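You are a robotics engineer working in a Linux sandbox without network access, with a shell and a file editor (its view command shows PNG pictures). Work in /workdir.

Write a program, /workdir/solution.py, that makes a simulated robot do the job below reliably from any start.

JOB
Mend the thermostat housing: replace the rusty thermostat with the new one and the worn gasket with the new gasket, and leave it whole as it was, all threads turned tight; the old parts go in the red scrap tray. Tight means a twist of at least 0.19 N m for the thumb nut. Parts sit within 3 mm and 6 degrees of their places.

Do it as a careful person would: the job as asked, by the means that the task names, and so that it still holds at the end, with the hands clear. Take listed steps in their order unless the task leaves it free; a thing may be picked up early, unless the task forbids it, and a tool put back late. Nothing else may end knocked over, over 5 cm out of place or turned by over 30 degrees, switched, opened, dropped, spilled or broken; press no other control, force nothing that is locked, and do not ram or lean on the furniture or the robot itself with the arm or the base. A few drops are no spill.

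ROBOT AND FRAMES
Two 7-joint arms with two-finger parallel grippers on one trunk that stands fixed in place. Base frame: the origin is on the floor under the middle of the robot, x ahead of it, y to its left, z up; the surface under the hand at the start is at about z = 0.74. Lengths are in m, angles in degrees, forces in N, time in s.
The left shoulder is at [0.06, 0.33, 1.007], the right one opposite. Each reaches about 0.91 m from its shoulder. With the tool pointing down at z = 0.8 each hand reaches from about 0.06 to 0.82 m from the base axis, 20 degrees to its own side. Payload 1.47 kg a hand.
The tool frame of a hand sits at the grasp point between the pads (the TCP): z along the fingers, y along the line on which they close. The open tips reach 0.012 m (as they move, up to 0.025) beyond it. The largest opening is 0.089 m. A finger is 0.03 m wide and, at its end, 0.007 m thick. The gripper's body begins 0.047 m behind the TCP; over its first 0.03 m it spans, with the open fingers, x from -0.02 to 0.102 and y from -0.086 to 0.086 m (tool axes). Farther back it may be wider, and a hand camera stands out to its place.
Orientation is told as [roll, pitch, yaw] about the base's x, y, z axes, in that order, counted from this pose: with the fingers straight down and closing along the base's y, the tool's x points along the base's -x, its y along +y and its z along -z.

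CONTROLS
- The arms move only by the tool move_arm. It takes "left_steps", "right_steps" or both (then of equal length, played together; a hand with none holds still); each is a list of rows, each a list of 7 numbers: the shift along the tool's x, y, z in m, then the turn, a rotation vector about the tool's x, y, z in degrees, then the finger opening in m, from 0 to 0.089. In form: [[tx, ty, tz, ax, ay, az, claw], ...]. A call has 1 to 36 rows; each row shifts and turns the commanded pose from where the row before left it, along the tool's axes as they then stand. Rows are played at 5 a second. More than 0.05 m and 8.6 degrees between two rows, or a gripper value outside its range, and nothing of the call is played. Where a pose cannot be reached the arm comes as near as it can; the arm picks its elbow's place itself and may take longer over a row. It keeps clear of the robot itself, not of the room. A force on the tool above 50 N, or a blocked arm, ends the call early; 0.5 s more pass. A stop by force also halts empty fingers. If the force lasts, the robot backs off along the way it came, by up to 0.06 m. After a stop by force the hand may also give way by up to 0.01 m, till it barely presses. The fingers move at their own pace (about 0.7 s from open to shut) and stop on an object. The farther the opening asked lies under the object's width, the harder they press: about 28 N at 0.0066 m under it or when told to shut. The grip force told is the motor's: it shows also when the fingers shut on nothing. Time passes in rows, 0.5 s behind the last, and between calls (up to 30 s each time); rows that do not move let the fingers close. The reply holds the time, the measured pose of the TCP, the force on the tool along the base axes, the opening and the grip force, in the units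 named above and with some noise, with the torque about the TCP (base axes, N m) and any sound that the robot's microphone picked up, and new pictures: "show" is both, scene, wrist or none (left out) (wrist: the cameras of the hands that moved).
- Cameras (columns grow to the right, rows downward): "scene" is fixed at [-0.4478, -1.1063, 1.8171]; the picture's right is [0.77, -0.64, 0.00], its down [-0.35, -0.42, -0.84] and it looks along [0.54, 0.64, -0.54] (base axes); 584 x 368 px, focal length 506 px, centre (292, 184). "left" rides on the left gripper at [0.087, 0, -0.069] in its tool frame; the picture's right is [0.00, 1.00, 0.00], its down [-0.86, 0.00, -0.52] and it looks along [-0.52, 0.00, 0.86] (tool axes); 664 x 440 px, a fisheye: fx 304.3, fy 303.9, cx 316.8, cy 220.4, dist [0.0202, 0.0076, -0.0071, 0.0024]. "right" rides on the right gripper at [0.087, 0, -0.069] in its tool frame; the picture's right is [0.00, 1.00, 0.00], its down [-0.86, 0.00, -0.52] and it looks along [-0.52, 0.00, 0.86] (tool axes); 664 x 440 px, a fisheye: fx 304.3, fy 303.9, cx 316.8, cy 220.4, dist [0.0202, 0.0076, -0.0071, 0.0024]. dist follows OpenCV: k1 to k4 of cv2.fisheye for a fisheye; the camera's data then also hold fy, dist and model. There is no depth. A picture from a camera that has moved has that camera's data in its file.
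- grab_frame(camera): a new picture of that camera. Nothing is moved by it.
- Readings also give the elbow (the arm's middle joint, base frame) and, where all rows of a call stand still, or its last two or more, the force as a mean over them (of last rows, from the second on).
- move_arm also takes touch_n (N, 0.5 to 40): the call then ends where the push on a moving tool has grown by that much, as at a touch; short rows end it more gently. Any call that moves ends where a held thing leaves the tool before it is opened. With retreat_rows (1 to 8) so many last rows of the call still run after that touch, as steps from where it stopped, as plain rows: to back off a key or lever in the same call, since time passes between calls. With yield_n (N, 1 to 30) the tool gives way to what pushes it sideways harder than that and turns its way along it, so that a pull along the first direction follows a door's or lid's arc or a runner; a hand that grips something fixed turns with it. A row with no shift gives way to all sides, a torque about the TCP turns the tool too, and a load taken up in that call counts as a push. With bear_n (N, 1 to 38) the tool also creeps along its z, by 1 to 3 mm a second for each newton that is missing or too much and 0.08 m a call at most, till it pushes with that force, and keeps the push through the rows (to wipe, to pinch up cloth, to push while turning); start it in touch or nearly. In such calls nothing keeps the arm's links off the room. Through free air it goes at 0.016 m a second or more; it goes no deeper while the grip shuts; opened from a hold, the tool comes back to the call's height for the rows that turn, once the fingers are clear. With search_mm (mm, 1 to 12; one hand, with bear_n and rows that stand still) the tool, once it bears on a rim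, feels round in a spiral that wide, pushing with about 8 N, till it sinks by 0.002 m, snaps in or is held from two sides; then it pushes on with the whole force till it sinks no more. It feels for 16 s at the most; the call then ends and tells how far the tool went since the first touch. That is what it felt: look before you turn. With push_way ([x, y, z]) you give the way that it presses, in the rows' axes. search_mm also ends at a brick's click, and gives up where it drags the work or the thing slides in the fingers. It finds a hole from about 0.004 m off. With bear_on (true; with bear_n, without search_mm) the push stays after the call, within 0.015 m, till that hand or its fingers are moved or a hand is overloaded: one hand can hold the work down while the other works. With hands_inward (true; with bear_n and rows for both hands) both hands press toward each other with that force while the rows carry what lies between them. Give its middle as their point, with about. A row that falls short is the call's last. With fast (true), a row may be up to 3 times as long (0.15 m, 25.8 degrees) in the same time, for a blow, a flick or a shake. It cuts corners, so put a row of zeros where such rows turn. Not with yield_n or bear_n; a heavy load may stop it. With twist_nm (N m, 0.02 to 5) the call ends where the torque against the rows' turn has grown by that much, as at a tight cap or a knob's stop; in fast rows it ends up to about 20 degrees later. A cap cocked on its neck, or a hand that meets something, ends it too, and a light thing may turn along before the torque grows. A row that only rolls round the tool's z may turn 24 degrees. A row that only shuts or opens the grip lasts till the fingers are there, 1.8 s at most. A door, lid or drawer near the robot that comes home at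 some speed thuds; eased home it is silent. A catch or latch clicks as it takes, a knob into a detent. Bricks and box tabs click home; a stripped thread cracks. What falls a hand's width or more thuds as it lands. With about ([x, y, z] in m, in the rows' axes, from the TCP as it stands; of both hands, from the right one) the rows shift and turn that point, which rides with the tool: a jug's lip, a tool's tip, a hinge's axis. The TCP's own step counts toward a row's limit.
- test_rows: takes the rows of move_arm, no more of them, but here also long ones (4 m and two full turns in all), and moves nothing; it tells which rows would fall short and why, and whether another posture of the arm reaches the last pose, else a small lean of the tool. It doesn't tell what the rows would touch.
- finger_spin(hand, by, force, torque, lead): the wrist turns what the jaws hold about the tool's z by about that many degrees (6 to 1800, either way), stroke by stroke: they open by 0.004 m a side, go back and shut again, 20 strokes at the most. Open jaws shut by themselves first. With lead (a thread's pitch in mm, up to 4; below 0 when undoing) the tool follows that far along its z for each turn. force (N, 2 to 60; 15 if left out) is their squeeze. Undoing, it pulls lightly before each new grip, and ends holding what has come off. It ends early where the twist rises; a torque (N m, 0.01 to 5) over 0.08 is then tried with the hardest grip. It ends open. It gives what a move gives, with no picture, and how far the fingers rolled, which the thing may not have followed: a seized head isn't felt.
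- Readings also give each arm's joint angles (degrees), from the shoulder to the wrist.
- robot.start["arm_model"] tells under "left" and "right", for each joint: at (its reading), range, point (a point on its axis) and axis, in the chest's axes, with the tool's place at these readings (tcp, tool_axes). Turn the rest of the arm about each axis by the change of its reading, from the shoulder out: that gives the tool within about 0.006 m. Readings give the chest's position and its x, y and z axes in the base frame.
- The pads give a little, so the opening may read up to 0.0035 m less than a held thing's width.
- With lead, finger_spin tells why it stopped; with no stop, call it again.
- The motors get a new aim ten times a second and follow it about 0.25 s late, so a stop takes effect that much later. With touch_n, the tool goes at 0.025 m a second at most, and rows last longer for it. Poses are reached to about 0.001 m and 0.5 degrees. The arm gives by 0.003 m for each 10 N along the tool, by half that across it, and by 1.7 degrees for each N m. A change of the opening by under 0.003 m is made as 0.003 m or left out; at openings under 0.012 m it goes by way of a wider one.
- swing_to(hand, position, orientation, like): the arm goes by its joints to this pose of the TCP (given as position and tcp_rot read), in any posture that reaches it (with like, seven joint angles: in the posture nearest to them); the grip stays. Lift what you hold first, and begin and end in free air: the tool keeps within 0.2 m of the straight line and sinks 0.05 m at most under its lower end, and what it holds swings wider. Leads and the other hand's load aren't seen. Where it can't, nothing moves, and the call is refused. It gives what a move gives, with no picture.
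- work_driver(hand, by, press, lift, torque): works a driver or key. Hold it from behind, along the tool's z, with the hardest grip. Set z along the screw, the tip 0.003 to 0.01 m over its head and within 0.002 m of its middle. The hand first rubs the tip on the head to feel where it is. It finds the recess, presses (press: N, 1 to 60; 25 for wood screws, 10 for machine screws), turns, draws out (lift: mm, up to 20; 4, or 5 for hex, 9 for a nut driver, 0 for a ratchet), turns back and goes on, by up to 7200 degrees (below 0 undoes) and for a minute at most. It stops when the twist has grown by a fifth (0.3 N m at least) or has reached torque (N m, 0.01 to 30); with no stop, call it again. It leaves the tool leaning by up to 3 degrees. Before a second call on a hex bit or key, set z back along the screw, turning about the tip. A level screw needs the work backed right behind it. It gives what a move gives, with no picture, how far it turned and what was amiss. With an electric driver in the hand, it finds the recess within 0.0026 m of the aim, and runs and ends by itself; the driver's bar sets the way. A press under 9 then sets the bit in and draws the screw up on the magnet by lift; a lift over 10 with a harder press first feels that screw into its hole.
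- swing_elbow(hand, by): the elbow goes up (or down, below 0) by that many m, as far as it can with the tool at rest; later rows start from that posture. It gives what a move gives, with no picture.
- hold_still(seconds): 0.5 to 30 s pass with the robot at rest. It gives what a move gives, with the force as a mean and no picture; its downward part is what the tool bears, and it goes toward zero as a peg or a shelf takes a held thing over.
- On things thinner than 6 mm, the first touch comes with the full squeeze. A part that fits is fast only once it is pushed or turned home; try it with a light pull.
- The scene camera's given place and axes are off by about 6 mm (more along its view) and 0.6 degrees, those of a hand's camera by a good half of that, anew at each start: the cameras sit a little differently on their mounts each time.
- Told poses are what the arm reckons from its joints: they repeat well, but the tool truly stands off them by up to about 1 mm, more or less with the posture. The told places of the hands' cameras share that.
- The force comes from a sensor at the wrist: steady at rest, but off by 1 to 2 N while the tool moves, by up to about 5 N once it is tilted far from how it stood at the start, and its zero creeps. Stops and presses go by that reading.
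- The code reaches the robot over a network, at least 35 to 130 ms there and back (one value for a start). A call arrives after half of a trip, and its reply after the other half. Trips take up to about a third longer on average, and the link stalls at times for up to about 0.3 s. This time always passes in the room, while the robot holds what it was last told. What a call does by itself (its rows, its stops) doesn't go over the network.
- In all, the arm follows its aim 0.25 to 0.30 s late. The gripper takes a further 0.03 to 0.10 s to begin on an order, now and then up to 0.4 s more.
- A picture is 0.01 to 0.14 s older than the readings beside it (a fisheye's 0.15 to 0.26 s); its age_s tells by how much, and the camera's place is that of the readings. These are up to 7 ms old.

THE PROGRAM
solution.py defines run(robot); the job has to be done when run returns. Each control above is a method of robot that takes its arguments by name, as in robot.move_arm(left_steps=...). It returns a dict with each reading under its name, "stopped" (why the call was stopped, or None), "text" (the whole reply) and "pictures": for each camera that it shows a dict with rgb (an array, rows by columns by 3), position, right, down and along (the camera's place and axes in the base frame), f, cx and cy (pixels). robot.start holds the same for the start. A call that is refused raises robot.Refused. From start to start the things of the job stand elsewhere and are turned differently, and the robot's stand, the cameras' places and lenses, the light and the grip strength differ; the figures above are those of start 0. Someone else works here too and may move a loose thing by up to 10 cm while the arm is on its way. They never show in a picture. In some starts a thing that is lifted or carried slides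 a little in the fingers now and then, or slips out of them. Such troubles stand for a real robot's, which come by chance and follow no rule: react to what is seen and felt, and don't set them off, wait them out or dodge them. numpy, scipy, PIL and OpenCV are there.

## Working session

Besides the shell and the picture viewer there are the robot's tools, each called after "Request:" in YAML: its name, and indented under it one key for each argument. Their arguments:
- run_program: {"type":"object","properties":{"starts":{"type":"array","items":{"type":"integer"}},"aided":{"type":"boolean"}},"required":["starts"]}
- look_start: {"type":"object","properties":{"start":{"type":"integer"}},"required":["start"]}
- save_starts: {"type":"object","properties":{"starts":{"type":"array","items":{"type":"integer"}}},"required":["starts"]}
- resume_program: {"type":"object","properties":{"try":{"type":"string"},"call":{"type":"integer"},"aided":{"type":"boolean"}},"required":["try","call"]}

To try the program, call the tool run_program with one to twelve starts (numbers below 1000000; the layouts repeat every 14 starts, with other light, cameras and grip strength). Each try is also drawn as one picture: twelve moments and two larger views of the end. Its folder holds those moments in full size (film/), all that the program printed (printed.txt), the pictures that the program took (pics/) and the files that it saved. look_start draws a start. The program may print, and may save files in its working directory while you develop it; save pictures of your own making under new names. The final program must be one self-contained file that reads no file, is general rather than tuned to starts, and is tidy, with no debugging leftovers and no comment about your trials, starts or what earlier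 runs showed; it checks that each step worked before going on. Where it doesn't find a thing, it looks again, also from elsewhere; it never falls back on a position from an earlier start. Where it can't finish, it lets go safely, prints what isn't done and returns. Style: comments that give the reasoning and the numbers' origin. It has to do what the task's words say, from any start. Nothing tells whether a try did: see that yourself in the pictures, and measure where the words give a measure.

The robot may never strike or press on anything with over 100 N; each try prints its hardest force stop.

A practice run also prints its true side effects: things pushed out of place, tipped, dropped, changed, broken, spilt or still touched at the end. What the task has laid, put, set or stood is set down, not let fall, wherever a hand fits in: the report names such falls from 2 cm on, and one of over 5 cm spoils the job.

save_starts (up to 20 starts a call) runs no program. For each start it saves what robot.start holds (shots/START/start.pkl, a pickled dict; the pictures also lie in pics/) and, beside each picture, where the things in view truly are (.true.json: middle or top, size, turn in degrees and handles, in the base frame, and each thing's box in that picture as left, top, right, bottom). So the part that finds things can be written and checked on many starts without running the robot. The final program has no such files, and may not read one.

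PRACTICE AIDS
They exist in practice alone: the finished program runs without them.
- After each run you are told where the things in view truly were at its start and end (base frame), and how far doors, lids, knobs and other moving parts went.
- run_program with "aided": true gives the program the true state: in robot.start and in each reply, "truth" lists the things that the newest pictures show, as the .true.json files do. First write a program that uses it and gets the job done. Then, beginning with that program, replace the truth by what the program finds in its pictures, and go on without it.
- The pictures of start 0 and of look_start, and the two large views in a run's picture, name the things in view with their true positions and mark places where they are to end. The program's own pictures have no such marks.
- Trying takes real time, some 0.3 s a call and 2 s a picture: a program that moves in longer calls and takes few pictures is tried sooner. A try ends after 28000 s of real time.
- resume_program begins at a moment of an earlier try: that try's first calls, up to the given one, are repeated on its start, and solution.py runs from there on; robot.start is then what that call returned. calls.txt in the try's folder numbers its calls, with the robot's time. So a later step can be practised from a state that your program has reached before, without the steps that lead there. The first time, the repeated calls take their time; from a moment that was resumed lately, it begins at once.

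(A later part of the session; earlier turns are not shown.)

```bash
cd /workdir; cat dev/src/35_parts* dev/src/40_bench* dev/src/45_moves*
```

```text
# ---------------------------------------------------------------------------
# The things of the job
# ---------------------------------------------------------------------------

class Grip:
    """A way to hold a part: the pads press at a point of it, `depth` beyond the TCP (all in mm).

    Leaning (about the closing line) and rolling (across it) make the arm reach farther.
    A rolled part swings flat against the pads as it is lifted. Only a square grip
    is used to fit a part into the housing."""

    def __init__(self, point, yaw, depth, width, opening, lean=0, roll=0, aside=0):
        self.width, self.opening, self.square = width * MM, opening * MM, lean == roll == 0
        flat = turn(Z * yaw) @ DOWN @ turn(Y * lean)
        self.flat, self.rolled = (pose((point - axes @ (aside, 0, depth)) * MM, axes) for axes in (flat, flat @ turn(X * roll)))

    def poses(self, part, frame):
        """The tool's pose to take a part at frame, and the part's pose in the hand after that.

        The lowest corner of a finger stays 1.8 mm over what the part rests on."""
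        corners = carry_points(frame @ self.rolled, np.vstack(finger_boxes(self.opening)))
        lift = Z * np.clip(max(part.underside(frame), BENCH) + 1.8 * MM - corners[:, 2].min(), 0, 8 * MM)
        return shifted(frame @ self.rolled, lift), inverse(shifted(frame @ self.flat, lift)) @ frame


class Thing:
    """Something to be found on the bench.

    Turns about z in steps of `period` degrees leave it as it was. A search tries
    yaws in steps of `stride` and accepts a fit that scores at least `bar`."""

    beyond = 0.15  # it is looked for from this x on

    def __init__(self, name, shape, colour, period, stride, spread, bar, body=None):
        self.name, self.shape, self.colour, self.spread, self.bar = name, shape, colour, spread, bar
        self.body = body or shape
        self.turns = [spun(yaw) for yaw in range(0, 360, period)]
        self.rests = [spun(yaw) for yaw in range(0, period, stride)]
        self.frame = None  # its pose, as long as that is known
        self.last = None  # the place where it was known to be before

    def lose(self):
        self.frame, self.last = None, self.frame[:3, 3]

    def middle(self):
        return carry_points(self.frame, self.shape.middle)

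    def underside(self, frame):
        return carry_points(frame, self.shape.points)[:, 2].min()

    def alike(self, frame):
        return [frame @ spin for spin in self.turns]


def fallen(frame):
    """Up to 30 degrees a part only leans on something; let go, it would stand again."""
    return tilt_of(frame) > 30


class Part(Thing):
    """A thing that the hands move.

    seat    its pose in the housing's frame
    mouth   how far over the seat it first needs to be on the mark
    grips   ways to hold it while it stands, the best first
    waist   where to hold it when it has fallen: point, depth, width and opening as in Grip
    facets  the waist can be gripped at yaws of this many degrees apart
    lying   how it comes to rest when it falls, as (tilt, low side)
    stages  the tilts at which it can be let go on its way back to standing"""

    facets = 1

    def resting(self, tilt, side):
        """Its pose when it rests at the origin with that tilt."""
        axes = turn(Y * tilt) @ turn(-Z * side)
        return pose((*-(axes @ self.shape.middle)[:2], -(self.shape.points @ axes[2]).min()), axes)

    def attitude(self):
        """Its pose when it rests at the origin as it does now."""
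        return self.resting(tilt_of(self.frame), low_side(self.frame)) if fallen(self.frame) else np.eye(4)

    def fallen_rests(self):
        return [spun(yaw) @ self.resting(*way) for way in self.lying for yaw in range(0, 360, 20)]

    def hinge_side(self, frame):
        return self.facets * round(low_side(frame) / self.facets)

    def grips_at(self, frame, square):
        """A fallen part is gripped on a level line, about which it can be turned up.

        The hand best leans 30 degrees toward its top, which leaves room for that turn."""
        if not fallen(frame):
            return [grip for grip in self.grips if grip.square or not square]
        point, *sizes = self.waist
        return [Grip(point, self.hinge_side(frame) + 90 + 90 * side, *sizes, side * (tilt_of(frame) - lean))
                for lean in (30, 20, 40, 10, 50, 0, -15, -30) for side in (-1, 1) if not square]


class Nut(Part):
    mouth = 8 * MM
    grips = [Grip((0, 0, 27), 0, 16, 25.7, 34, lean) for lean in (0, 20, -20)]
    waist, lying, stages = ((0, 0, 25.6), 18, 25.7, 40), [(80, 0), (180, 0)], (0, 80, 120)

    def __init__(self, side):
        super().__init__(f"{'left' if side > 0 else 'right'} thumb nut", NUT, "black", 15, 15,
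                         spread_of(2, 0.3, 0, 0), 0.58)
        self.seat = pose(np.array([0, side * STUD, 78]) * MM)


class Outlet(Part):
    seat, mouth = pose(Z * 68 * MM), 18 * MM
    grips = [Grip((3, 0, 50), yaw, 15, 33.9, 52, lean) for lean in (0, 20, -20) for yaw in (0, 180)]
    # The pipe's bend leaves only its flanks to the pads.
    waist, facets = ((3, 0, 50), 15, 33.9, 52), 180
    lying, stages = [(87, 23), (87, -23), (117, 160), (117, -160)], (0, 20)

    def __init__(self):
        super().__init__("water outlet", OUTLET, "grey", 360, 10, spread_of(4, 0.3, 0, 5), 0.48)


class Gasket(Part):
    seat, mouth = pose(Z * 64 * MM), 22 * MM
    # It is held by a tab, best with the camera over the ring, which the fingers would else hide.
    # Leaning fingers take the tab with their lower corner, which would otherwise meet the bench.
    grips = [Grip((-51.5, 0, 6), yaw, 20, 17.8, 30, lean, roll, -9 * np.sign(lean))
             for roll in (0, 10, -10) for lean in (0, 12, -12, 24, -24, 36, -36) for yaw in (180, 0) if yaw or lean]
    # Far off, with its tabs to the sides, a tab is taken the thin way, over the 3.6 mm thick ring.
    grips += [Grip((-51.4, 0, 5.2 + abs(lean) / 15), yaw, 25, 8.4, 22, lean, 0, -11 * np.sign(lean))
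              for lean in (24, -24, 36, -36, 48, -48) for yaw in (90, 270)]
    waist, facets = ((-51.5, 0, 6), 20, 17.8, 30), 360
    lying, stages = [(180, 0)], (0, 55, 70)

    def __init__(self, name, colour):
        super().__init__(name, gasket_shape(colour), colour, 180, 10, spread_of(5, 6, 8, 6), 0.5)
        # It often lies with one side on something else.
        self.rests = [shifted(rest, Z * 6 * MM) for rest in self.rests]


class Thermostat(Part):
    seat, mouth = pose(Z * 34.5 * MM), 4 * MM
    # It is held by its bridge, with the lower corners of the fingers just over the dome.
    grips = [Grip((0, 0, max(35, 33.5 + abs(lean) / 4)), 90, 25, 11.9, 30, lean)
             for lean in (0, 10, -10, 20, -20, 30, -30, 40, -40, 50, -50, 58, -58)]
    # Far off, it is taken by the rim of its disc, which lets the hand lean any way.
    grips += [Grip((0, 0, 27.8), yaw, 12, 53.8, 70, lean) for lean in (35, -35, 48, -48, 58, -58) for yaw in range(0, 180, 20)]
    waist, stages = ((0, 0, 27.8), 12, 53.8, 70), (0, 59, 129)
    lying = [(tilt, side) for tilt in (59, 129) for side in (0, 45, 90, 135)] + [(180, 0)]

    def __init__(self, name, metal, dome):
        super().__init__(name, thermostat_shape(metal, dome), dome, 180, 30, spread_of(3, 0.3, 0, 20), 0.55)


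# ---------------------------------------------------------------------------
# What is known of the bench
# ---------------------------------------------------------------------------

CELL = 0.01
CLUTTER = 0.033  # the other things that lie about are no higher than this
ASKEW = spread_of(5, 5, 12, 12)


def score(fit):
    return np.sqrt(fit.quality * fit.likeness)


class Bench:
    """Where the things of the job are, and where the bench top is bare."""

    def __init__(self):
        self.housing = Thing("housing", HOUSING, "black", 180, 8, spread_of(8, 0, 0, 5), 0.4)
        self.leaflet = Thing("leaflet", LEAFLET, "grey", 360, 8, spread_of(20, 0, 0, 5), 0.5)
        # It faces the robot from the back of the bench; the floor in front is as grey as it is.
        self.leaflet.rests, self.leaflet.beyond = [spun(yaw) for yaw in range(-60, 61, 8)], 0.5
        self.tray = Thing("scrap tray", TRAY, "red", 180, 8, spread_of(8, 0, 0, 5), 0.6, TRAY_WALLS)
        self.nuts, self.outlet = [Nut(1), Nut(-1)], Outlet()
        self.old_gasket, self.new_gasket = Gasket("worn gasket", "rust"), Gasket("new gasket", "blue")
        self.old_thermostat = Thermostat("rusty thermostat", "rust", "rust")
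        self.new_thermostat = Thermostat("new thermostat", "grey", "brass")
        self.parts = [*self.nuts, self.outlet, self.old_gasket, self.new_gasket, self.old_thermostat, self.new_thermostat]
        self.things = [self.housing, self.leaflet, self.tray, *self.parts]
        # A map of all that the arms reach: 1 is bare, 0 is taken, 0.5 has not been seen.
        xs, ys = np.meshgrid(np.arange(0.15, 1.05, CELL), np.arange(-0.9, 0.9, CELL), indexing="ij")
        self.cells = np.stack([xs, ys, np.full_like(xs, BENCH)], -1)
        self.bare = np.full(xs.shape, 0.5)

    def others(self, *but):
        return [(thing.body, thing.frame) for thing in self.things if thing.frame is not None and thing not in but]

    def cell_of(self, points):
        index = np.round((points - self.cells[0, 0])[..., :2] / CELL).astype(np.int32)
        return np.clip(index, 0, np.array(self.bare.shape, np.int32) - 1)

    def note(self, view):
        """Enter a picture in the map. Far off, low things hide too much behind them."""
        pixels = view.project(self.cells)
        sight = view.camera()[:3, 3] - self.cells
        seen = (sample(view.clear, pixels) > 0.99) & (unit(sight)[..., 2] > 0.5)
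        seen[seen] = ~hidden(self.cells[seen], view, self.others())
        self.bare[seen] = sample(view.colours["bench"], pixels)[seen]

    def clutter_under(self, points):
        """Of the points that are low enough to meet clutter, the share that is not over bare bench."""
        low = points[points[:, 2] < BENCH + CLUTTER]
        return 1 - self.bare[tuple(self.cell_of(low).T)].mean() if len(low) else 0

    def room_for(self, part):
        """For each cell, the gap that the part would have all round if it stood there."""
        free = (self.bare > 0.7).astype(np.uint8)
        for shape, frame in self.others(part):
            cv2.fillConvexPoly(free, cv2.convexHull(self.cell_of(carry_points(frame, shape.points))[:, ::-1].copy()), 0)
        radius = np.linalg.norm(part.shape.points[:, :2], axis=1).max()
        return (cv2.distanceTransform(free, cv2.DIST_L2, 5) - 1) * CELL - radius

    def spots(self, part, near):
        """Bare places for a part, the nearest first.

        A gap of 5 cm for the fingers is worth a detour, and so is keeping away from
        the front edge, over which a part that slips might roll."""
        room = self.room_for(part)
        cost = (np.linalg.norm((self.cells - near)[..., :2], axis=-1) + 4 * np.maximum(0.05 - room, 0)
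                + 2 * np.maximum(self.housing.middle()[0] - 0.18 - self.cells[..., 0], 0))
        cost[room < 0.012] = np.inf
        while np.isfinite(cost.min()):
            spot = self.cells[np.unravel_index(cost.argmin(), cost.shape)]
            cost[np.linalg.norm(self.cells - spot, axis=-1) < 0.03] = np.inf
            yield spot

    def best_fit(self, thing, frames, views, spread, about=None):
        covers = self.others(thing)
        fits = [refine(thing.shape, frame, views, spread, covers, about) for frame in frames]
        # A fit that lands on a twin, such as the other nut, does not count.
        for twin in self.things:
            if isinstance(thing, Part) and type(twin) is type(thing) and twin is not thing and twin.frame is not None:
                fits = [fit for fit in fits
                        if np.linalg.norm(carry_points(fit.frame, thing.shape.middle) - twin.middle()) > 0.01]
        return max(fits, key=score, default=Fit(thing.frame, 0, 0))

    def guesses(self, thing, rests, view, middle, reach):
        xs, ys = (max(middle[0] - reach, thing.beyond), middle[0] + reach), (middle[1] - reach, middle[1] + reach)
        return scan(thing.shape, thing.colour, rests, view, xs, ys, self.others(thing))

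    def fit_upright(self, thing, views, middle, reach):
        frames = [settle(thing.shape, frame, [view], thing.spread, self.others(thing)) for view in views
                  for frame in self.guesses(thing, thing.rests, view, middle, reach)]
        return self.best_fit(thing, frames, views, thing.spread)

    def fit_askew(self, part, frames, views):
        for spread in (ASKEW, ASKEW / 2):
            frames = [settle(part.shape, frame, views, spread, self.others(part)) for frame in frames]
        return self.best_fit(part, frames, views, ASKEW / 2)

    def fit_lost(self, part, views, middle, reach):
        """A lost part may stand, or lie any way round; one lost over the housing may be on top of it.

        With more freedom any fit gets a little better, so a fallen pose has to be clearly so."""
        fits = [self.fit_upright(part, views, middle, reach)]
        frames = [frame for view in views for rests in (part.rests, part.fallen_rests())
                  for frame in self.guesses(part, rests, view, middle, reach)]
        seat = self.seat_of(part)
        if np.linalg.norm(middle[:2] - seat[:2, 3]) < 0.06:
            fits.append(self.best_fit(part, [seat], views, spread_of(0.5, 0.3, 0, 10)))
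            frames += [shifted(seat, Z * height * MM) for height in (5, 10, 15, 20)]
        plain, askew = max(fits, key=score), self.fit_askew(part, frames, views)
        return askew if score(askew) > score(plain) + 0.05 else plain

    def search(self, thing, views, middle=(0.6, 0), reach=0.7):
        """Look for a thing all over the pictures; True if it was found."""
        fit = self.fit_upright(thing, views, middle, reach)
        if score(fit) >= thing.bar:
            thing.frame = fit.frame
        return score(fit) >= thing.bar

    def track(self, thing, view, spread=None, about=None):
        """Find a thing again at or near its known pose; True if it is there.

        Most likely it is just where it should be. That reading is given up only for
        a clearly better one. It needs less proof than a search, the least inside the
        housing, where little of a part stands out against the bench."""
        spread = thing.spread if spread is None else spread
        near = self.best_fit(thing, [thing.frame], [view], spread * (0.4, 0.4, 0.4, 0.1, 0.1, 0.4), about)
        rough = settle(thing.shape, thing.frame, [view], spread, self.others(thing), about)
        far = self.best_fit(thing, [thing.frame, rough], [view], spread, about)
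        fit = near if score(near) > score(far) - 0.04 else far
        bar = thing.bar * (0.6 if fit is near and thing in self.parts and self.seated(thing) else 0.8)
        if score(fit) >= bar:
            thing.frame = fit.frame
        return score(fit) >= bar

    def confirm(self, thing, view, spread=None):
        """Check a loose thing in a fresh picture. Someone may have moved it by up to 10 cm."""
        if not (self.track(thing, view, spread) or self.search(thing, [view], thing.middle(), 0.14)):
            thing.lose()
            raise Mishap(f"the {thing.name} is not where it was")

    def assemble(self, frame):
        """Note the housing as it is at first, with the old parts in it."""
        self.housing.frame = frame
        for part in (*self.nuts, self.outlet, self.old_gasket, self.old_thermostat):
            part.frame = self.seat_of(part)

    def seat_of(self, part):
        return self.housing.frame @ part.seat

    def seated(self, part):
        """In its place, to a little less than the job's 3 mm and 6 degrees."""
        if part.frame is None:
            return False
        middle = pose(part.shape.middle)
        misses = [apart(part.frame @ middle, seat @ middle) for seat in part.alike(self.seat_of(part))]
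        return any(shift < 2 * MM and (angle < 4 or isinstance(part, Nut)) for shift, angle in misses)

    def laid_aside(self, part):
        return not fallen(part.frame) and part.underside(part.frame) < BENCH + 0.02

    def on_stud(self, part):
        miss = (part.frame - self.seat_of(part))[:3, 3]
        return isinstance(part, Nut) and np.linalg.norm(miss[:2]) < 4 * MM and abs(miss[2]) < 12 * MM

    def in_tray(self, part):
        points = carry_points(inverse(self.tray.frame) @ part.frame, part.shape.points)
        return np.all(np.abs(points[:, :2]) < (0.112, 0.077)) and points[:, 2].min() < 0.012


# ---------------------------------------------------------------------------
# Getting about: which hand, which grip, which way
# ---------------------------------------------------------------------------

HOVER = 0.055  # the hand looks from this far off; a carried part then clears the clutter
OVERHEAD = 1.08  # at this height of the TCP the hand clears the leaflet, the tallest thing

Way = namedtuple("Way", "hand grip source goal")


def rise(part, frame):
    """How far a part goes straight up from a pose: off the housing, till it is 2 cm over the 86 mm studs."""
    height = part.underside(frame) - BENCH
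    return HOVER if height < 0.02 else max(0.106 - height, 0.02)


class Mover:
    """Moves one hand at a time, while the other waits at its side."""

    def __init__(self, robot):
        self.robot, self.bench = robot, Bench()
        readings = dict(robot.start)
        self.hands = [Hand(robot, name, readings) for name in ("left", "right")]
        self.hand = self.hands[0]
        self.failed = []  # poses of the tool at which the present part could not be taken

    def gap_at(self, tool, opening, floor, part=None, held=None):
        """The least gap of the gripper, and of a part that it holds, to the known things and to a level floor."""
        bodies = [(gripper(opening), tool)] + ([] if held is None else [(part.shape, tool @ held)])
        others = self.bench.others(part)
        return min(min(clearance(shape, frame, others), carry_points(frame, shape.points)[:, 2].min() - floor)
                   for shape, frame in bodies)

    def strain(self, hand, tools, before):
        """How awkward a short path is for an arm that comes from the joint angles `before`.

        It is inf if the path is out of reach or needs the wrist rewound on the way."""
        postures = [hand.arm.posture(tool) for tool in tools]
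        if any(joints is None for joints in postures) or np.ptp(postures, axis=0).max() > 40:
            return np.inf
        joints = np.array(postures)
        return (max(np.abs(joints[:, 6]).max() - 145, 0) / 15 + max(60 - joints[:, 3].min(), 0) / 10
                + np.abs(joints[0] - before).max() / 200)

    def effort(self, hand, grip, part, frame, before):
        """The cost of taking or leaving a part at a pose; inf if that cannot be done."""
        if (frame @ grip.rolled)[2, 2] > -0.5:  # leaning over 60 degrees, the wrist would meet the bench
            return np.inf
        tool = grip.poses(part, frame)[0]
        if any(np.all(np.less(apart(tool, other), (4 * MM, 8))) for other in self.failed):
            return np.inf
        body = carry_points(tool, BODY.wire)
        if body[:, 2].min() < BENCH + 8 * MM or self.bench.clutter_under(body) > 0.1:
            return np.inf
        cost = self.strain(hand, [tool, lifted(tool, HOVER), shifted(tool, Z * rise(part, frame))], before)
        if cost == np.inf or self.gap_at(tool, grip.opening, BENCH, part) < MM:
            return np.inf
        tips = carry_points(tool, np.vstack(finger_boxes(grip.opening)[::4]))
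        return cost + 3 * self.bench.clutter_under(tips) + 5 * abs(tool[2, 1])  # best with the pads level

    def easiest(self, hand, grip, part, frames, source=None):
        before = hand.read("joint angles") if source is None else hand.arm.posture(grip.poses(part, source)[0])
        costs = [self.effort(hand, grip, part, frame, before) for frame in frames]
        return frames[np.argmin(costs)] if min(costs, default=np.inf) < np.inf else None

    def plan(self, part, frame, places, square):
        """A hand and a grip that take a part from frame to the first of places that they can.

        Each place is a list of poses that serve equally well."""
        hands = sorted(self.hands, key=lambda hand: hand is not self.hand)
        starts = [(hand, grip, self.easiest(hand, grip, part, part.alike(frame)))
                  for grip in part.grips_at(frame, square) for hand in hands]
        starts = [start for start in starts if start[2] is not None]
        for goals in places if starts else []:
            for hand, grip, source in starts:
                goal = self.easiest(hand, grip, part, goals, source)
                if goal is not None:
                    return Way(hand, grip, source, goal)
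        return None

    def raised(self, tool, height):
        """A pose at that height over tool, drawn in toward the shoulder as far as the reach asks."""
        inward = unit((self.hand.arm.shoulder - tool[:3, 3]) * (1, 1, 0))
        poses = [shifted(tool, Z * max(height - tool[2, 3], 0) + inward * by) for by in np.arange(0, 0.2, 0.02)]
        return next((above for above in poses if self.hand.arm.posture(above) is not None), tool)

    def headroom(self, tool):
        """The gap that the hand, with what it holds, would have to everything at this pose."""
        hand = self.hand
        if hand.part:
            return self.gap_at(tool, hand.grip.opening, BENCH + CLUTTER, hand.part, hand.held)
        return self.gap_at(tool, hand.opening, BENCH + CLUTTER)

    def passable(self, postures):
        """Whether swings through these postures keep 1 cm from all things, or nearly as much as the two ends do."""
        def gap(joints):
            return self.headroom(self.hand.arm.chain(joints)[0])

        least = max(min(0.012, gap(postures[0]), gap(postures[-1])) - 2 * MM, 2 * MM)
        return all(gap(a + (b - a) * share) > least for a, b in zip(postures, postures[1:])
                   for share in np.linspace(0, 1, int(np.abs(b - a).max() / 2.5) + 3)[1:])

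    def get_clear(self):
        """Rise straight up until the hand is free to swing."""
        hand = self.hand
        lift = next((by for by in np.arange(0, 0.12, 0.005) if self.headroom(shifted(hand.aim, Z * by)) > 8 * MM), 0)
        if lift and hand.feel(Z * lift, 5 * MM, 15):
            raise Mishap("the hand is caught on something")

    def travel(self, goal):
        """Swing to a pose by the lowest clear route: what slips then has not far to fall."""
        hand = self.hand
        self.get_clear()
        routes = [[goal]]
        for height in np.arange(min(hand.aim[2, 3], goal[2, 3]) + 0.03, OVERHEAD + 0.06, 0.03):
            first, last = self.raised(hand.aim, height), self.raised(goal, height)
            routes += [[last, goal], [first, goal], [first, last, goal]]
        for route in routes:
            postures = [hand.arm.posture(tool, spare=0) for tool in route]
            if all(joints is not None for joints in postures) and self.passable([hand.read("joint angles")] + postures):
                for tool, joints in zip(route, postures):
                    hand.swing(tool, joints)
                return
        raise Mishap("there is no clear way for the hand")

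    def park(self):
        side = self.hand.arm.side
        self.travel(tool_down((0.30, 0.46 * side, OVERHEAD), 90 * side))

    def use(self, hand):
        if hand is not self.hand:
            self.park()
            self.hand = hand

    def look(self):
        view = self.hand.look()
        self.bench.note(view)
        return view

    def viewpoint(self, hand, point, distance, sides):
        """A pose with the fingers pointing at a point, leaning outward no more than the reach asks.

        sides are the yaws to choose from; at 0 the camera is toward the shoulder."""
        out = unit((point - hand.arm.shoulder) * (1, 1, 0))
        heading = np.degrees(np.arctan2(out[1], out[0]))
        for lean in (0, 12, 24, 36, 48):
            for side in sides:
                axes = turn(np.cross(out, Z) * lean) @ turn(Z * (heading + side)) @ DOWN
                tool = backed(pose(point, axes), distance)
                if hand.arm.posture(tool) is not None and self.gap_at(tool, WIDE, BENCH + CLUTTER) > 0.015:
                    return tool
        return None

    def look_round(self, point, distance):
        """Pictures of a point from two opposite sides, from farther off if there is no room."""
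        self.hand.set_opening(WIDE)
        views = []
        for side in (1, -1):
            tools = (self.viewpoint(self.hand, point, distance + more, side * np.array([90, 60, 120, 30]))
                     for more in (0, 0.05, 0.1))
            tool = next((tool for tool in tools if tool is not None), None)
            if tool is not None:
                self.travel(tool)
                views.append(self.look())
        return views
```

```bash
cd /workdir; cat dev/src/50_job* dev/src/90_run*; cat dev/devtail.py
```

```text
# ---------------------------------------------------------------------------
# Handling parts
# ---------------------------------------------------------------------------

PITCH = 1.25 * MM  # of the M8 studs
# Where a part that missed is tried next, in mm from where it was seen to belong.
OFFSETS = [(0, 0), (0, 0), *ring(1.1, corners=4)]


class Mechanic(Mover):
    def study_housing(self):
        """Fix the housing's pose and this hand's camera together, from two opposite sides."""
        hand, bench = self.hand, self.bench
        views = self.look_round(bench.housing.frame[:3, 3] + Z * 0.06, 0.16)
        covers, spread = bench.others(bench.housing), spread_of(4, 0.5, 0.1, 1)
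        rough = settle(HOUSING, bench.housing.frame, views, spread, covers)
        fit = refine(HOUSING, rough, views, spread, covers,
                     finger_views=[View(view.picture, view.mount, view.tool, None) for view in views])
        if score(fit) < 0.8 * bench.housing.bar:
            raise Mishap("the housing does not look as it should from near by")
        self.place_housing(fit.frame)
        hand.housing = fit.frame
        return views

    def place_housing(self, frame):
        """A better pose for the housing carries the parts in it along."""
        bench = self.bench
        for part in bench.parts:
            if bench.seated(part):
                part.frame = frame @ inverse(bench.housing.frame) @ part.frame
        bench.housing.frame = frame

    def take_over(self, hand):
        self.use(hand)
        if hand.housing is None:
            self.study_housing()
        self.place_housing(hand.housing)

    def find(self, thing):
        """Look for a thing where it was last, then from ever farther off; what is found gets a closer look."""
        bench = self.bench
        grid = [np.array([x, y, BENCH]) for x in (0.42, 0.66) for y in (-0.5, -0.25, 0, 0.25, 0.5)]
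        first = grid[2] if thing.last is None else np.array([*thing.last[:2], BENCH])
        for point in [first] + sorted(grid, key=lambda point: np.linalg.norm(point - first)):
            self.use(min(self.hands, key=lambda hand: np.linalg.norm(point - hand.arm.shoulder) - 0.1 * (hand is self.hand)))
            if thing in bench.parts:
                fit = bench.fit_lost(thing, self.look_round(point, 0.22), point, 0.22)
                if score(fit) > 0.7 * thing.bar:
                    middle = carry_points(fit.frame, thing.shape.middle)
                    fit = bench.fit_lost(thing, self.look_round(middle, 0.08 + thing.shape.radius), middle, 0.04)
            else:
                fit = bench.fit_upright(thing, self.look_round(point, OVERHEAD - BENCH), point, 0.4)
            if score(fit) >= 0.85 * thing.bar:
                thing.frame = fit.frame
                return
        raise Trouble(f"the {thing.name} is nowhere to be seen")

    def take_hold(self, part, way):
        """Shut the fingers on a part; gives its pose in the hand."""
        self.take_over(way.hand)
        hand, bench, grip = self.hand, self.bench, way.grip
        part.frame = way.source
        hand.set_opening(grip.opening)
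        self.travel(lifted(grip.poses(part, way.source)[0], HOVER))
        # Nobody moves what sits in the housing, and little of it may be seen; the fingers will tell.
        (bench.track if bench.seated(part) else bench.confirm)(part, self.look())
        shift, angle = apart(part.frame, way.source)
        if shift > 0.015 or angle > 15:
            raise Mishap("it has been moved")
        tool, held = grip.poses(part, part.frame)
        hand.home_in(lifted(tool, HOVER))
        hand.grip, down = grip, (tool - lifted(tool, 1))[:3, 3]
        touched = hand.feel(down * (HOVER - 0.01), 5 * MM, 5) or hand.feel(down * 0.01, 2 * MM, 3)
        if touched and apart(hand.tool(), tool)[0] > 3 * MM:
            fault = "something is in the way of the fingers"
        else:
            hand.set_opening(max(grip.width - 0.01, SHUT))  # this far under its width, a part gets a firm squeeze
            if hand.gripping():
                return held
            fault = "the fingers missed it"
        self.failed.append(tool)
        part.lose()
        raise Mishap(fault)

    def pick(self, part, way):
        held, hand = self.take_hold(part, way), way.hand
        if self.bench.on_stud(part):
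            self.unscrew(part)
        hand.part, hand.held = part, held
        part.frame = hand.tool() @ hand.held
        if hand.feel(Z * rise(part, part.frame), 4 * MM, 15):
            raise Mishap("it is caught on something")

    def see_hold(self, view):
        """See how the part sits in the fingers now, if that can be made out.

        It can slide and swing in the plane of the pads."""
        hand = self.hand
        pads = hand.tool() @ pose(Z * 0.017)
        spread = np.array([2 * MM, 0.5 * MM, 2 * MM, 1, 4, 0 if isinstance(hand.part, Nut) else 1]) + 1e-9
        seen = self.bench.track(hand.part, view, spread, pads) or self.bench.track(hand.part, view, 4 * spread, pads)
        hand.held = inverse(hand.tool()) @ hand.part.frame
        return seen

    def check_hold(self, view):
        if not self.see_hold(view):
            raise Mishap("it sits badly in the fingers")

    def tool_for(self, frame, height):
        return shifted(frame, Z * height) @ inverse(self.hand.held)

    def let_go(self):
        hand = self.hand
        opening, hand.part, hand.grip = hand.grip.opening, None, None
        hand.set_opening(opening)
        hand.feel((lifted(hand.aim, HOVER) - hand.aim)[:3, 3], 5 * MM, 8)

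    def set_down(self, part, goal, base=None):
        """Stand the held part at goal, on the bench or in a base that may have been moved meanwhile."""
        hand, bench = self.hand, self.bench
        for _ in range(3):
            self.travel(self.tool_for(goal, HOVER))
            view = self.look()
            seen = self.see_hold(view)
            if not base:
                break
            before = base.frame
            bench.confirm(base, view)
            base.frame = min(base.alike(base.frame), key=lambda frame: apart(frame, before)[1])
            goal = base.frame @ inverse(before) @ goal
            if apart(base.frame, before)[0] < 0.01:
                break
        hand.go(self.tool_for(goal, HOVER))
        if not hand.feel(-Z * (HOVER - 0.008), 5 * MM, 5):
            hand.feel(-Z * 0.014, 1.5 * MM, 2.5)
        if seen and part.frame[2, 3] - goal[2, 3] > 6 * MM:
            hand.feel(Z * 0.04, 5 * MM, 15)
            bench.bare[tuple(bench.cell_of(goal[:3, 3]))] = 0
            raise Mishap("something lies where it was to go")
        self.let_go()
        part.frame = pose((*part.frame[:2, 3], goal[2, 3]), goal[:3, :3])
        if fallen(goal):
            part.lose()  # it may roll or tip over
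        else:
            bench.confirm(part, self.look())

    def line_up(self, part, goal, offset):
        """Hold the part just over its way in, judging part and housing by the same picture."""
        hand, bench = self.hand, self.bench
        seat = inverse(bench.housing.frame) @ goal
        view = self.look()
        self.check_hold(view)
        housing = bench.best_fit(bench.housing, [hand.housing], [view], spread_of(0.3, 0.1, 0, 0.1)).frame
        goal = shifted(housing @ seat, np.array([*offset, 0]) * MM)
        hand.home_in(self.tool_for(goal, part.mouth + 4 * MM))
        return goal

    def approach(self, part, goal):
        """Bring the held part over the studs, then straight down to just over its way in.

        It gives the seat as this arm reckons it, turned like goal."""
        goal = min(part.alike(self.bench.seat_of(part)), key=lambda seat: apart(seat, goal)[1])
        self.travel(self.tool_for(goal, rise(part, goal)))
        self.check_hold(self.look())
        self.hand.go(self.tool_for(goal, rise(part, goal)))
        self.hand.feel((self.tool_for(goal, part.mouth + 5 * MM) - self.hand.aim)[:3, 3], 4 * MM, 4)
        return goal

    def insert(self, part, goal):
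        hand = self.hand
        goal = self.approach(part, goal)
        for tries, offset in enumerate(OFFSETS):
            self.line_up(part, goal, offset)
            hand.feel(-Z * (part.mouth + 8 * MM), 1.2 * MM, 3)
            # A part that hangs askew touches early though it is in. After two misses
            # it is let go even so, and the picture tells.
            if part.frame[2, 3] - goal[2, 3] < (1.8 if tries < 2 else 4) * MM:
                self.let_go()
                part.frame = goal
                self.bench.confirm(part, self.look(), spread_of(2, 0.3, 0, 2))
                return
            hand.go(shifted(hand.aim, Z * (goal[2, 3] + part.mouth + 5 * MM - part.frame[2, 3])))
        raise Mishap("it does not go in")

    # -- the thumb nuts --

    def over_stud(self, nut):
        """The pose for turning a nut, with the gripper's body high enough to pass over the spout.

        Upright, the finger links would all but brush the spout's end, so the hand leans 2 degrees away."""
        head = carry_points(self.bench.seat_of(nut), Z * 27 * MM)
        to_spout = unit((carry_points(self.bench.housing.frame, X * 0.035) - head) * (1, 1, 0))
        axes = self.hand.aim[:3, :3]
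        return backed(pose(head, turn(swing_between(axes[:, 2], 0.035 * to_spout - Z)) @ axes), 22 * MM)

    def regrip(self, nut, way, opening):
        """Open, wind the wrist back for a whole stroke and take the nut again."""
        hand = self.hand
        hand.set_opening(hand.grip.opening)
        lift = 5 * MM
        hand.play(hand.rows_to(backed(self.over_stud(nut), lift)) + roll_rows(-way * hand.roll_room(-way))
                  + [(0, 0, lift, 0, 0, 0)])
        hand.set_opening(opening)
        if not hand.gripping():
            nut.lose()
            raise Mishap("it is not on its stud")

    def holds_on(self):
        """Pull at the nut: a thread stops the hand, a free nut comes along."""
        return self.hand.feel(Z * 10 * MM, MM, 7)

    def unscrew(self, nut):
        hand = self.hand
        # The thread is some 7 turns long, and a stroke nearly one.
        for strokes in range(14):
            self.regrip(nut, -1, hand.grip.width - 0.01 if strokes else SHUT)
            hand.play(roll_rows(-hand.roll_room(-1), PITCH))
            if not self.holds_on():
                return
        raise Trouble(f"the {nut.name} does not come off")

    def screw_on(self, nut, goal):
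        hand = self.hand
        # It arrives with the wrist wound back, so that the first stroke is a long one.
        goal = min(nut.alike(goal), key=lambda frame: abs(hand.arm.roll_room(
            hand.arm.posture(self.tool_for(frame, rise(nut, frame))), -1) - 15))
        goal = self.approach(nut, goal)
        for offset in OFFSETS:
            aim = self.line_up(nut, goal, offset)
            hand.feel(-Z * 10 * MM, MM, 3)
            tool = shifted(hand.aim, -Z * 1.5 * MM)
            # The turn is about the stud, even if the nut sits a little askew in the fingers.
            step = inverse(tool) @ nudged(tool, np.array([0, 0, -PITCH * 8 / 360, 0, 0, -8]), pose(aim[:3, 3]))
            hand.play(hand.rows_to(tool) + [(*step[:3, 3], *turn_vector(step[:3, :3]))] * 29 + [(0, 0, -1.5 * MM, 0, 0, 0)])
            if self.holds_on():
                hand.part = None
                return self.run_down(nut)
            hand.play(roll_rows(-232))
            hand.go(self.tool_for(goal, nut.mouth + 5 * MM))
        raise Mishap("its thread does not catch")

    def run_down(self, nut):
        """Spin a nut down with a light grip. Where it stops, a hard grip shows if that is its seat."""
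        hand = self.hand
        for strokes in range(1, 15):
            self.regrip(nut, 1, hand.grip.width - 3 * MM)
            if hand.play(roll_rows(hand.roll_room(1), PITCH), twist_nm=0.16) and self.tighten(nut):
                # The 8 mm of thread take 6 to 7 strokes.
                if strokes < 5:
                    raise Mishap("it binds before it is down")
                nut.frame = self.bench.seat_of(nut)
                return self.let_go()
        raise Mishap("it does not come down")

    def tighten(self, nut):
        """Turn a nut on slowly with the hardest grip; True once the twist is over the job's 0.19 N m.

        It aims at 0.3 N m. Weak pads slip over the knurl before that; a second turn,
        from a fresh grip, then has to prove 0.21 N m."""
        for twist in (0.3, 0.21):
            self.regrip(nut, 1, SHUT)
            if self.hand.play([(0, 0, 0, 0, 0, 4)] * 16, twist_nm=twist):
                return True
        return False


# ---------------------------------------------------------------------------
# The job
# ---------------------------------------------------------------------------

class Job(Mechanic):
    def persist(self, name, attempt):
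        """Make attempts until one tells that all is done."""
        self.failed = []
        for _ in range(14):
            try:
                if attempt():
                    return
            except Mishap as mishap:
                print(f"{name}: {mishap}; trying again")
                self.free_hand()
        raise Trouble(f"all tries with the {name} failed")

    def free_hand(self):
        """After a mishap: set down what is held, or else draw the open fingers back."""
        hand = self.hand
        for _ in range(3):
            part = hand.part
            if part:
                goals = (self.easiest(hand, hand.grip, part, frames)
                         for frames in self.bench_places(part, part.attitude(), part.middle()))
                goal = next((goal for goal in goals if goal is not None), None)
                with suppress(Mishap):
                    if goal is not None:
                        self.set_down(part, goal)
        if hand.part:
            # With no good place in reach, it goes down on whatever is under it.
            with suppress(Mishap):
                hand.feel(Z * (BENCH - hand.part.underside(hand.part.frame)), 4 * MM, 4)
                hand.part.lose()
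        if hand.grip:
            self.let_go()

    def survey(self):
        """Find the things of the job, the big ones first, as they hide or mimic the small ones."""
        bench, views = self.bench, []
        for hand in self.hands:
            align_camera(hand.view(None))
            views.append(hand.view(WIDE))
        for thing in (bench.leaflet, bench.housing):
            bench.search(thing, views)
        if bench.housing.frame is not None:
            bench.assemble(bench.housing.frame)
        for thing in (bench.tray, bench.new_gasket, bench.new_thermostat):
            bench.search(thing, views)
        for view in views:
            bench.note(view)
        self.hand = self.hands[1]
        self.persist("housing", self.inspect_housing)

    def inspect_housing(self):
        bench = self.bench
        self.use(self.hands[0])
        for thing in (bench.leaflet, bench.housing):
            if thing.frame is None:
                self.find(thing)
        bench.assemble(bench.housing.frame)
        try:
            views = self.study_housing()
        except Mishap:
            bench.housing.lose()
            raise
        # The housing is the same both ways round; the outlet has to go back with its spout as it is.
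        seats = [frame @ bench.outlet.seat for frame in bench.housing.alike(bench.housing.frame)]
        seat = bench.best_fit(bench.outlet, seats, views, spread_of(1, 0, 0, 0.5)).frame
        self.hand.housing = min(bench.housing.alike(bench.housing.frame), key=lambda frame: apart(frame, seat)[1])
        bench.assemble(self.hand.housing)
        return True

    def bench_places(self, part, attitude=np.eye(4), near=None, most=60):
        """Bare places, by default in front of the housing, where both hands reach best; each nut on its side."""
        if near is None:
            housing = self.bench.housing.middle()
            near = housing - X * 0.14 + 2.3 * (self.bench.seat_of(part)[:3, 3] - housing)
        return ([spun(yaw, spot) @ attitude for yaw in range(0, 360, 15)]
                for spot in islice(self.bench.spots(part, near), most))

    def bring(self, part, places, put, done, square=False):
        """Take a part to one of places() and put it there, until done(part).

        Where no hand can do it in one go, the part is set down on the way and taken anew."""
        def attempt():
            for thing in (part, self.bench.tray):
                if thing.frame is None:
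                    self.find(thing)
            if done(part):
                return True
            if square and fallen(part.frame):
                return self.stand_up(part)
            way = self.plan(part, part.frame, places(), square)
            stop = way or self.plan(part, part.frame, (
                [frame for frame in frames if self.plan(part, frame, places(), square)]
                for frames in self.bench_places(part, part.attitude())), False)
            if not stop:
                raise Trouble(f"the {part.name} is out of reach")
            self.pick(part, stop)
            return put(part, way.goal) if way else self.set_down(part, stop.goal)

        self.persist(part.name, attempt)

    def stand_up(self, part):
        """The hand can turn a fallen part by some 90 degrees at a time."""
        def places():
            return (frames for tilt in part.stages if tilt < tilt_of(part.frame) - 20
                    for frames in self.bench_places(part, part.resting(tilt, part.hinge_side(part.frame)), most=5))

        self.bring(part, places, self.set_down, lambda part: not fallen(part.frame))

    def lay_aside(self, part):
        self.bring(part, partial(self.bench_places, part), self.set_down, self.bench.laid_aside, square=True)

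    def scrap(self, part):
        bench = self.bench

        def places():
            # The gasket goes to one end of the tray, which leaves the other to the thermostat.
            xs, ys, stride = ((-28, 28), (-7, 0, 7), 90) if isinstance(part, Gasket) else ((-70, 70), (-30, 0, 30), 30)
            frames = [bench.tray.frame @ spun(yaw, np.array([x, y, 4]) * MM) @ part.attitude()
                      for x in xs for y in ys for yaw in range(0, 360, stride)]
            return [[frame for frame in frames if clearance(part.shape, frame, bench.others(part)) > 5 * MM]]

        self.bring(part, places, partial(self.set_down, base=bench.tray), bench.in_tray)

    def install(self, part):
        bench = self.bench
        self.bring(part, lambda: [part.alike(bench.seat_of(part))],
                   self.screw_on if isinstance(part, Nut) else self.insert, bench.seated, square=True)

    def check_nut(self, nut):
        """Try a nut again: the gasket settles under the second one."""
        def attempt():
            self.install(nut)
            way = self.plan(nut, nut.frame, [nut.alike(nut.frame)], True)
            if not way:
                raise Trouble(f"the {nut.name} is out of reach")
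            self.take_hold(nut, way)
            tight = self.tighten(nut)
            self.let_go()
            return tight

        self.persist(nut.name, attempt)

    def steps(self):
        bench = self.bench
        return ([("find the things of the job", self.survey)]
                + [(words.format(part.name), partial(action, part)) for words, action, parts in (
                    ("take off the {}", self.lay_aside, (*bench.nuts, bench.outlet)),
                    ("scrap the {}", self.scrap, (bench.old_gasket, bench.old_thermostat)),
                    ("fit the {}", self.install, (bench.new_thermostat, bench.new_gasket, bench.outlet, *bench.nuts)),
                    ("make sure that the {} is tight", self.check_nut, bench.nuts)) for part in parts])

    def mend(self):
        steps = self.steps()
        try:
            while steps:
                steps[0][1]()
                steps.pop(0)
            print("The housing is mended.")
        except Trouble as trouble:
            print(f"Stopped, because {trouble}. Not done: {'; '.join(words for words, _ in steps)}.")
        with suppress(Trouble):
            self.free_hand()
            self.park()


def run(robot):
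    Job(robot).mend()


# ===== development only =====
import pickle,time,traceback
np.set_printoptions(suppress=True,precision=2,linewidth=220)
_LOG=[None]
def log(*a):
    if _LOG[0] is None: _LOG[0]=open('log.txt','w',buffering=1)
    print(*a,file=_LOG[0])
class Spy:
    def __init__(s,robot):
        s.r=robot; s.start=robot.start; s.Refused=robot.Refused; s.rd=dict(robot.start); s.n=0; s.T={}; s.truth=robot.start.get('truth') or []; s.job=None
    def __getattr__(s,name):
        f=getattr(s.r,name)
        def g(**kw):
            try: rep=f(**kw)
            except s.Refused as e: log('REFUSED',name,e); raise
            s.n+=1; s.rd.update(rep)
            if rep.get('truth') is not None: s.truth=rep['truth']
            h=kw.get('hand') or ('left' if 'left_steps' in kw else 'right' if 'right_steps' in kw else s.job.hand.name)
            rows=np.array(kw.get(h+'_steps',np.zeros((0,7))))
            o=' '.join(f'{k}={v}' for k,v in kw.items() if not k.endswith('steps') and k not in('hand','position','orientation','like'))
            d='%dr d%s a%s' %(len(rows),(rows[:,:3].sum(0)*1e3).round(1),rows[:,3:6].sum(0).round(1)) if len(rows) else name
            log('  %3d %6.1f %s %s %s -> %s rot%s w%.1f F%s%s T%.2f J7 %.0f %s'%(s.n,rep['t'],h[0],d,o,(np.array(rep[h+'_position'])*1e3).round(1),np.array(rep[h+'_tcp_rot']),rep[h+'_width']*1e3,np.array(rep[h+'_force']),
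                ' m%.1f'%rep[h+'_mean force'][2] if h+'_mean force' in rep else '',rep[h+'_torque'][2],rep[h+'_joint angles'][6],('STOP '+rep['stopped'][:90]) if rep['stopped'] else ''))
            for l in rep['text'].split('\n'):
                if any(w in l.lower() for w in('sound','heard','thud','click','crack','short','could not')): log('      TEXT',l[:200])
            for c,pic in (rep.get('pictures') or {}).items():
                if c!='scene' and kw.get('show'):
                    hd=s.job.hand
                    pickle.dump({'pic':pic,'truth':rep.get('truth'),'rd':{k:v for k,v in s.rd.items() if k not in('pictures','arm_model','truth')},'mount':(hd.mount.place,hd.mount.change),
                                 'frames':{t.name:t.frame for t in s.job.bench.things},'held':(hd.part.name,hd.held) if hd.part else None},open(f'{s.n:03d}{c[0]}.pkl','wb'))
            return rep
        return g
def describe(thing,frame):
    if frame is None: return 'None'
    c=carry_points(frame,thing.shape.middle); N={'housing':'worn gasket','leaflet':'thermostat leaflet','scrap tray':'red scrap tray'}.get(thing.name,'thumb nut' if 'nut' in thing.name else thing.name)
    ts=[t for t in SPY.truth if t['name']==N and 'centre' in t]; t=min(ts,key=lambda t:np.linalg.norm(c-t['centre']),default=None)
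    return '%s yaw %.1f tilt %.1f'%((c*1e3).round(1),np.degrees(np.arctan2(frame[1,0],frame[0,0])),angle_between(frame[:3,2],Z))+(' | truth-est %s yaw %.0f tilt %.0f'%(((t['centre']-c)*1e3).round(1),t['yaw']+90,t['tilt']) if t else '')
def trace(cls,name,after=None):
    f=getattr(cls,name)
    def g(self,*a,**k):
        if not after: log(name.upper(),*[x.name for x in a if isinstance(x,Thing)],*[(x.hand.name,next((i for i,g in enumerate(a[0].grips) if g is x.grip),'waist'),'tool tilt %.0f'%angle_between((x.source@x.grip.rolled)[:3,2],-Z),'goal',(x.goal[:3,3]*1e3).round(),'tilt %.0f'%tilt_of(x.goal)) for x in a if isinstance(x,Way)])
        try: r=f(self,*a,**k)
        except Trouble as e:
            if not hasattr(e,'told'): e.told=1; log('!!!',type(e).__name__,name,e)
            raise
        if after: after(self,r,*a,**k)
        return r
    setattr(cls,name,g)
trace(Bench,'best_fit',lambda s,r,thing,*a,**k:log('      fit %s q%.2f l%.2f s%.2f'%(thing.name,r.quality,r.likeness,score(r)),describe(thing,r.frame)))
trace(Mechanic,'study_housing',lambda s,r:log('      study',s.hand.name,s.hand.mount.change*[1e3,1e3,1e3,1,1,1],describe(s.bench.housing,s.hand.housing)))
trace(Mechanic,'see_hold',lambda s,r,v:log('      held',(s.hand.held[:3,3]*1e3).round(1),turn_vector(s.hand.held[:3,:3]@s.hand.grip.flat[:3,:3]).round(1),'nominal',(inverse(s.hand.grip.flat)[:3,3]*1e3).round(1)))
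for _n in('pick','set_down','insert','screw_on','unscrew','run_down','tighten','find','check_nut','free_hand','line_up','park','stand_up'): trace(Job,_n)
_Job=Job
def Job(robot):
    job=_Job(robot); robot.job=job; return job
_run=run
def run(robot):
    global SPY
    SPY=Spy(robot); t0=time.time()
    try: _run(SPY)
    except Exception: print(traceback.format_exc()[-1500:]); log(traceback.format_exc())
    log('END real %.0f cpu %.0f'%(time.time()-t0,time.process_time()))
```

Request:
run_program:
  starts: [0]
  aided: true

```text
start 0: the program ran to its end; ended at 1026 s after 504 calls; force stops 0; side effects: none; picture: runs/028_start0/film.png
truly, at the start (base frame, m): new thermostat middle [0.439, -0.057, 0.763], turned 178.0 degrees; new gasket middle [0.487, -0.345, 0.746], turned -150.0 degrees; water outlet middle [0.65, 0.12, 0.855], turned -90.0 degrees; thumb nut middle [0.645, 0.174, 0.834], turned -90.0 degrees; thumb nut middle [0.645, 0.066, 0.834], turned -90.0 degrees; worn gasket middle [0.645, 0.12, 0.81], turned -90.0 degrees; red scrap tray top [0.567, 0.419, 0.744], turned -60.0 degrees; red scrap tray middle [0.567, 0.419, 0.752], turned -60.0 degrees; ribbed board middle [0.499, -0.25, 0.748], turned -69.0 degrees; drilled block middle [0.625, -0.09, 0.756], turned -90.0 degrees
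truly, at the end (base frame, m): new gasket middle [0.646, 0.12, 0.81], turned 90.0 degrees; water outlet middle [0.65, 0.12, 0.855], turned -90.0 degrees; thumb nut middle [0.645, 0.174, 0.834], turned -94.0 degrees; thumb nut middle [0.645, 0.066, 0.834], turned -177.0 degrees; worn gasket middle [0.581, 0.396, 0.75], turned -61.0 degrees; red scrap tray top [0.567, 0.419, 0.744], turned -60.0 degrees; belt pulley middle [0.393, -0.318, 0.749], turned -71.0 degrees; red scrap tray middle [0.567, 0.419, 0.752], turned -60.0 degrees; ribbed board middle [0.499, -0.25, 0.748], turned -69.0 degrees
(injected) right thumb nut
right thumb nut: it slipped out of the fingers; trying again
(injected) right thumb nut
right thumb nut: it slipped out of the fingers; trying again
(injected) rusty thermostat
rusty thermostat: it slipped out of the fingers; trying again
(injected) new thermostat
new thermostat: it slipped out of the fingers; trying again
(injected) new gasket
new gasket: it slipped out of the fingers; trying again
The housing is mended.
```

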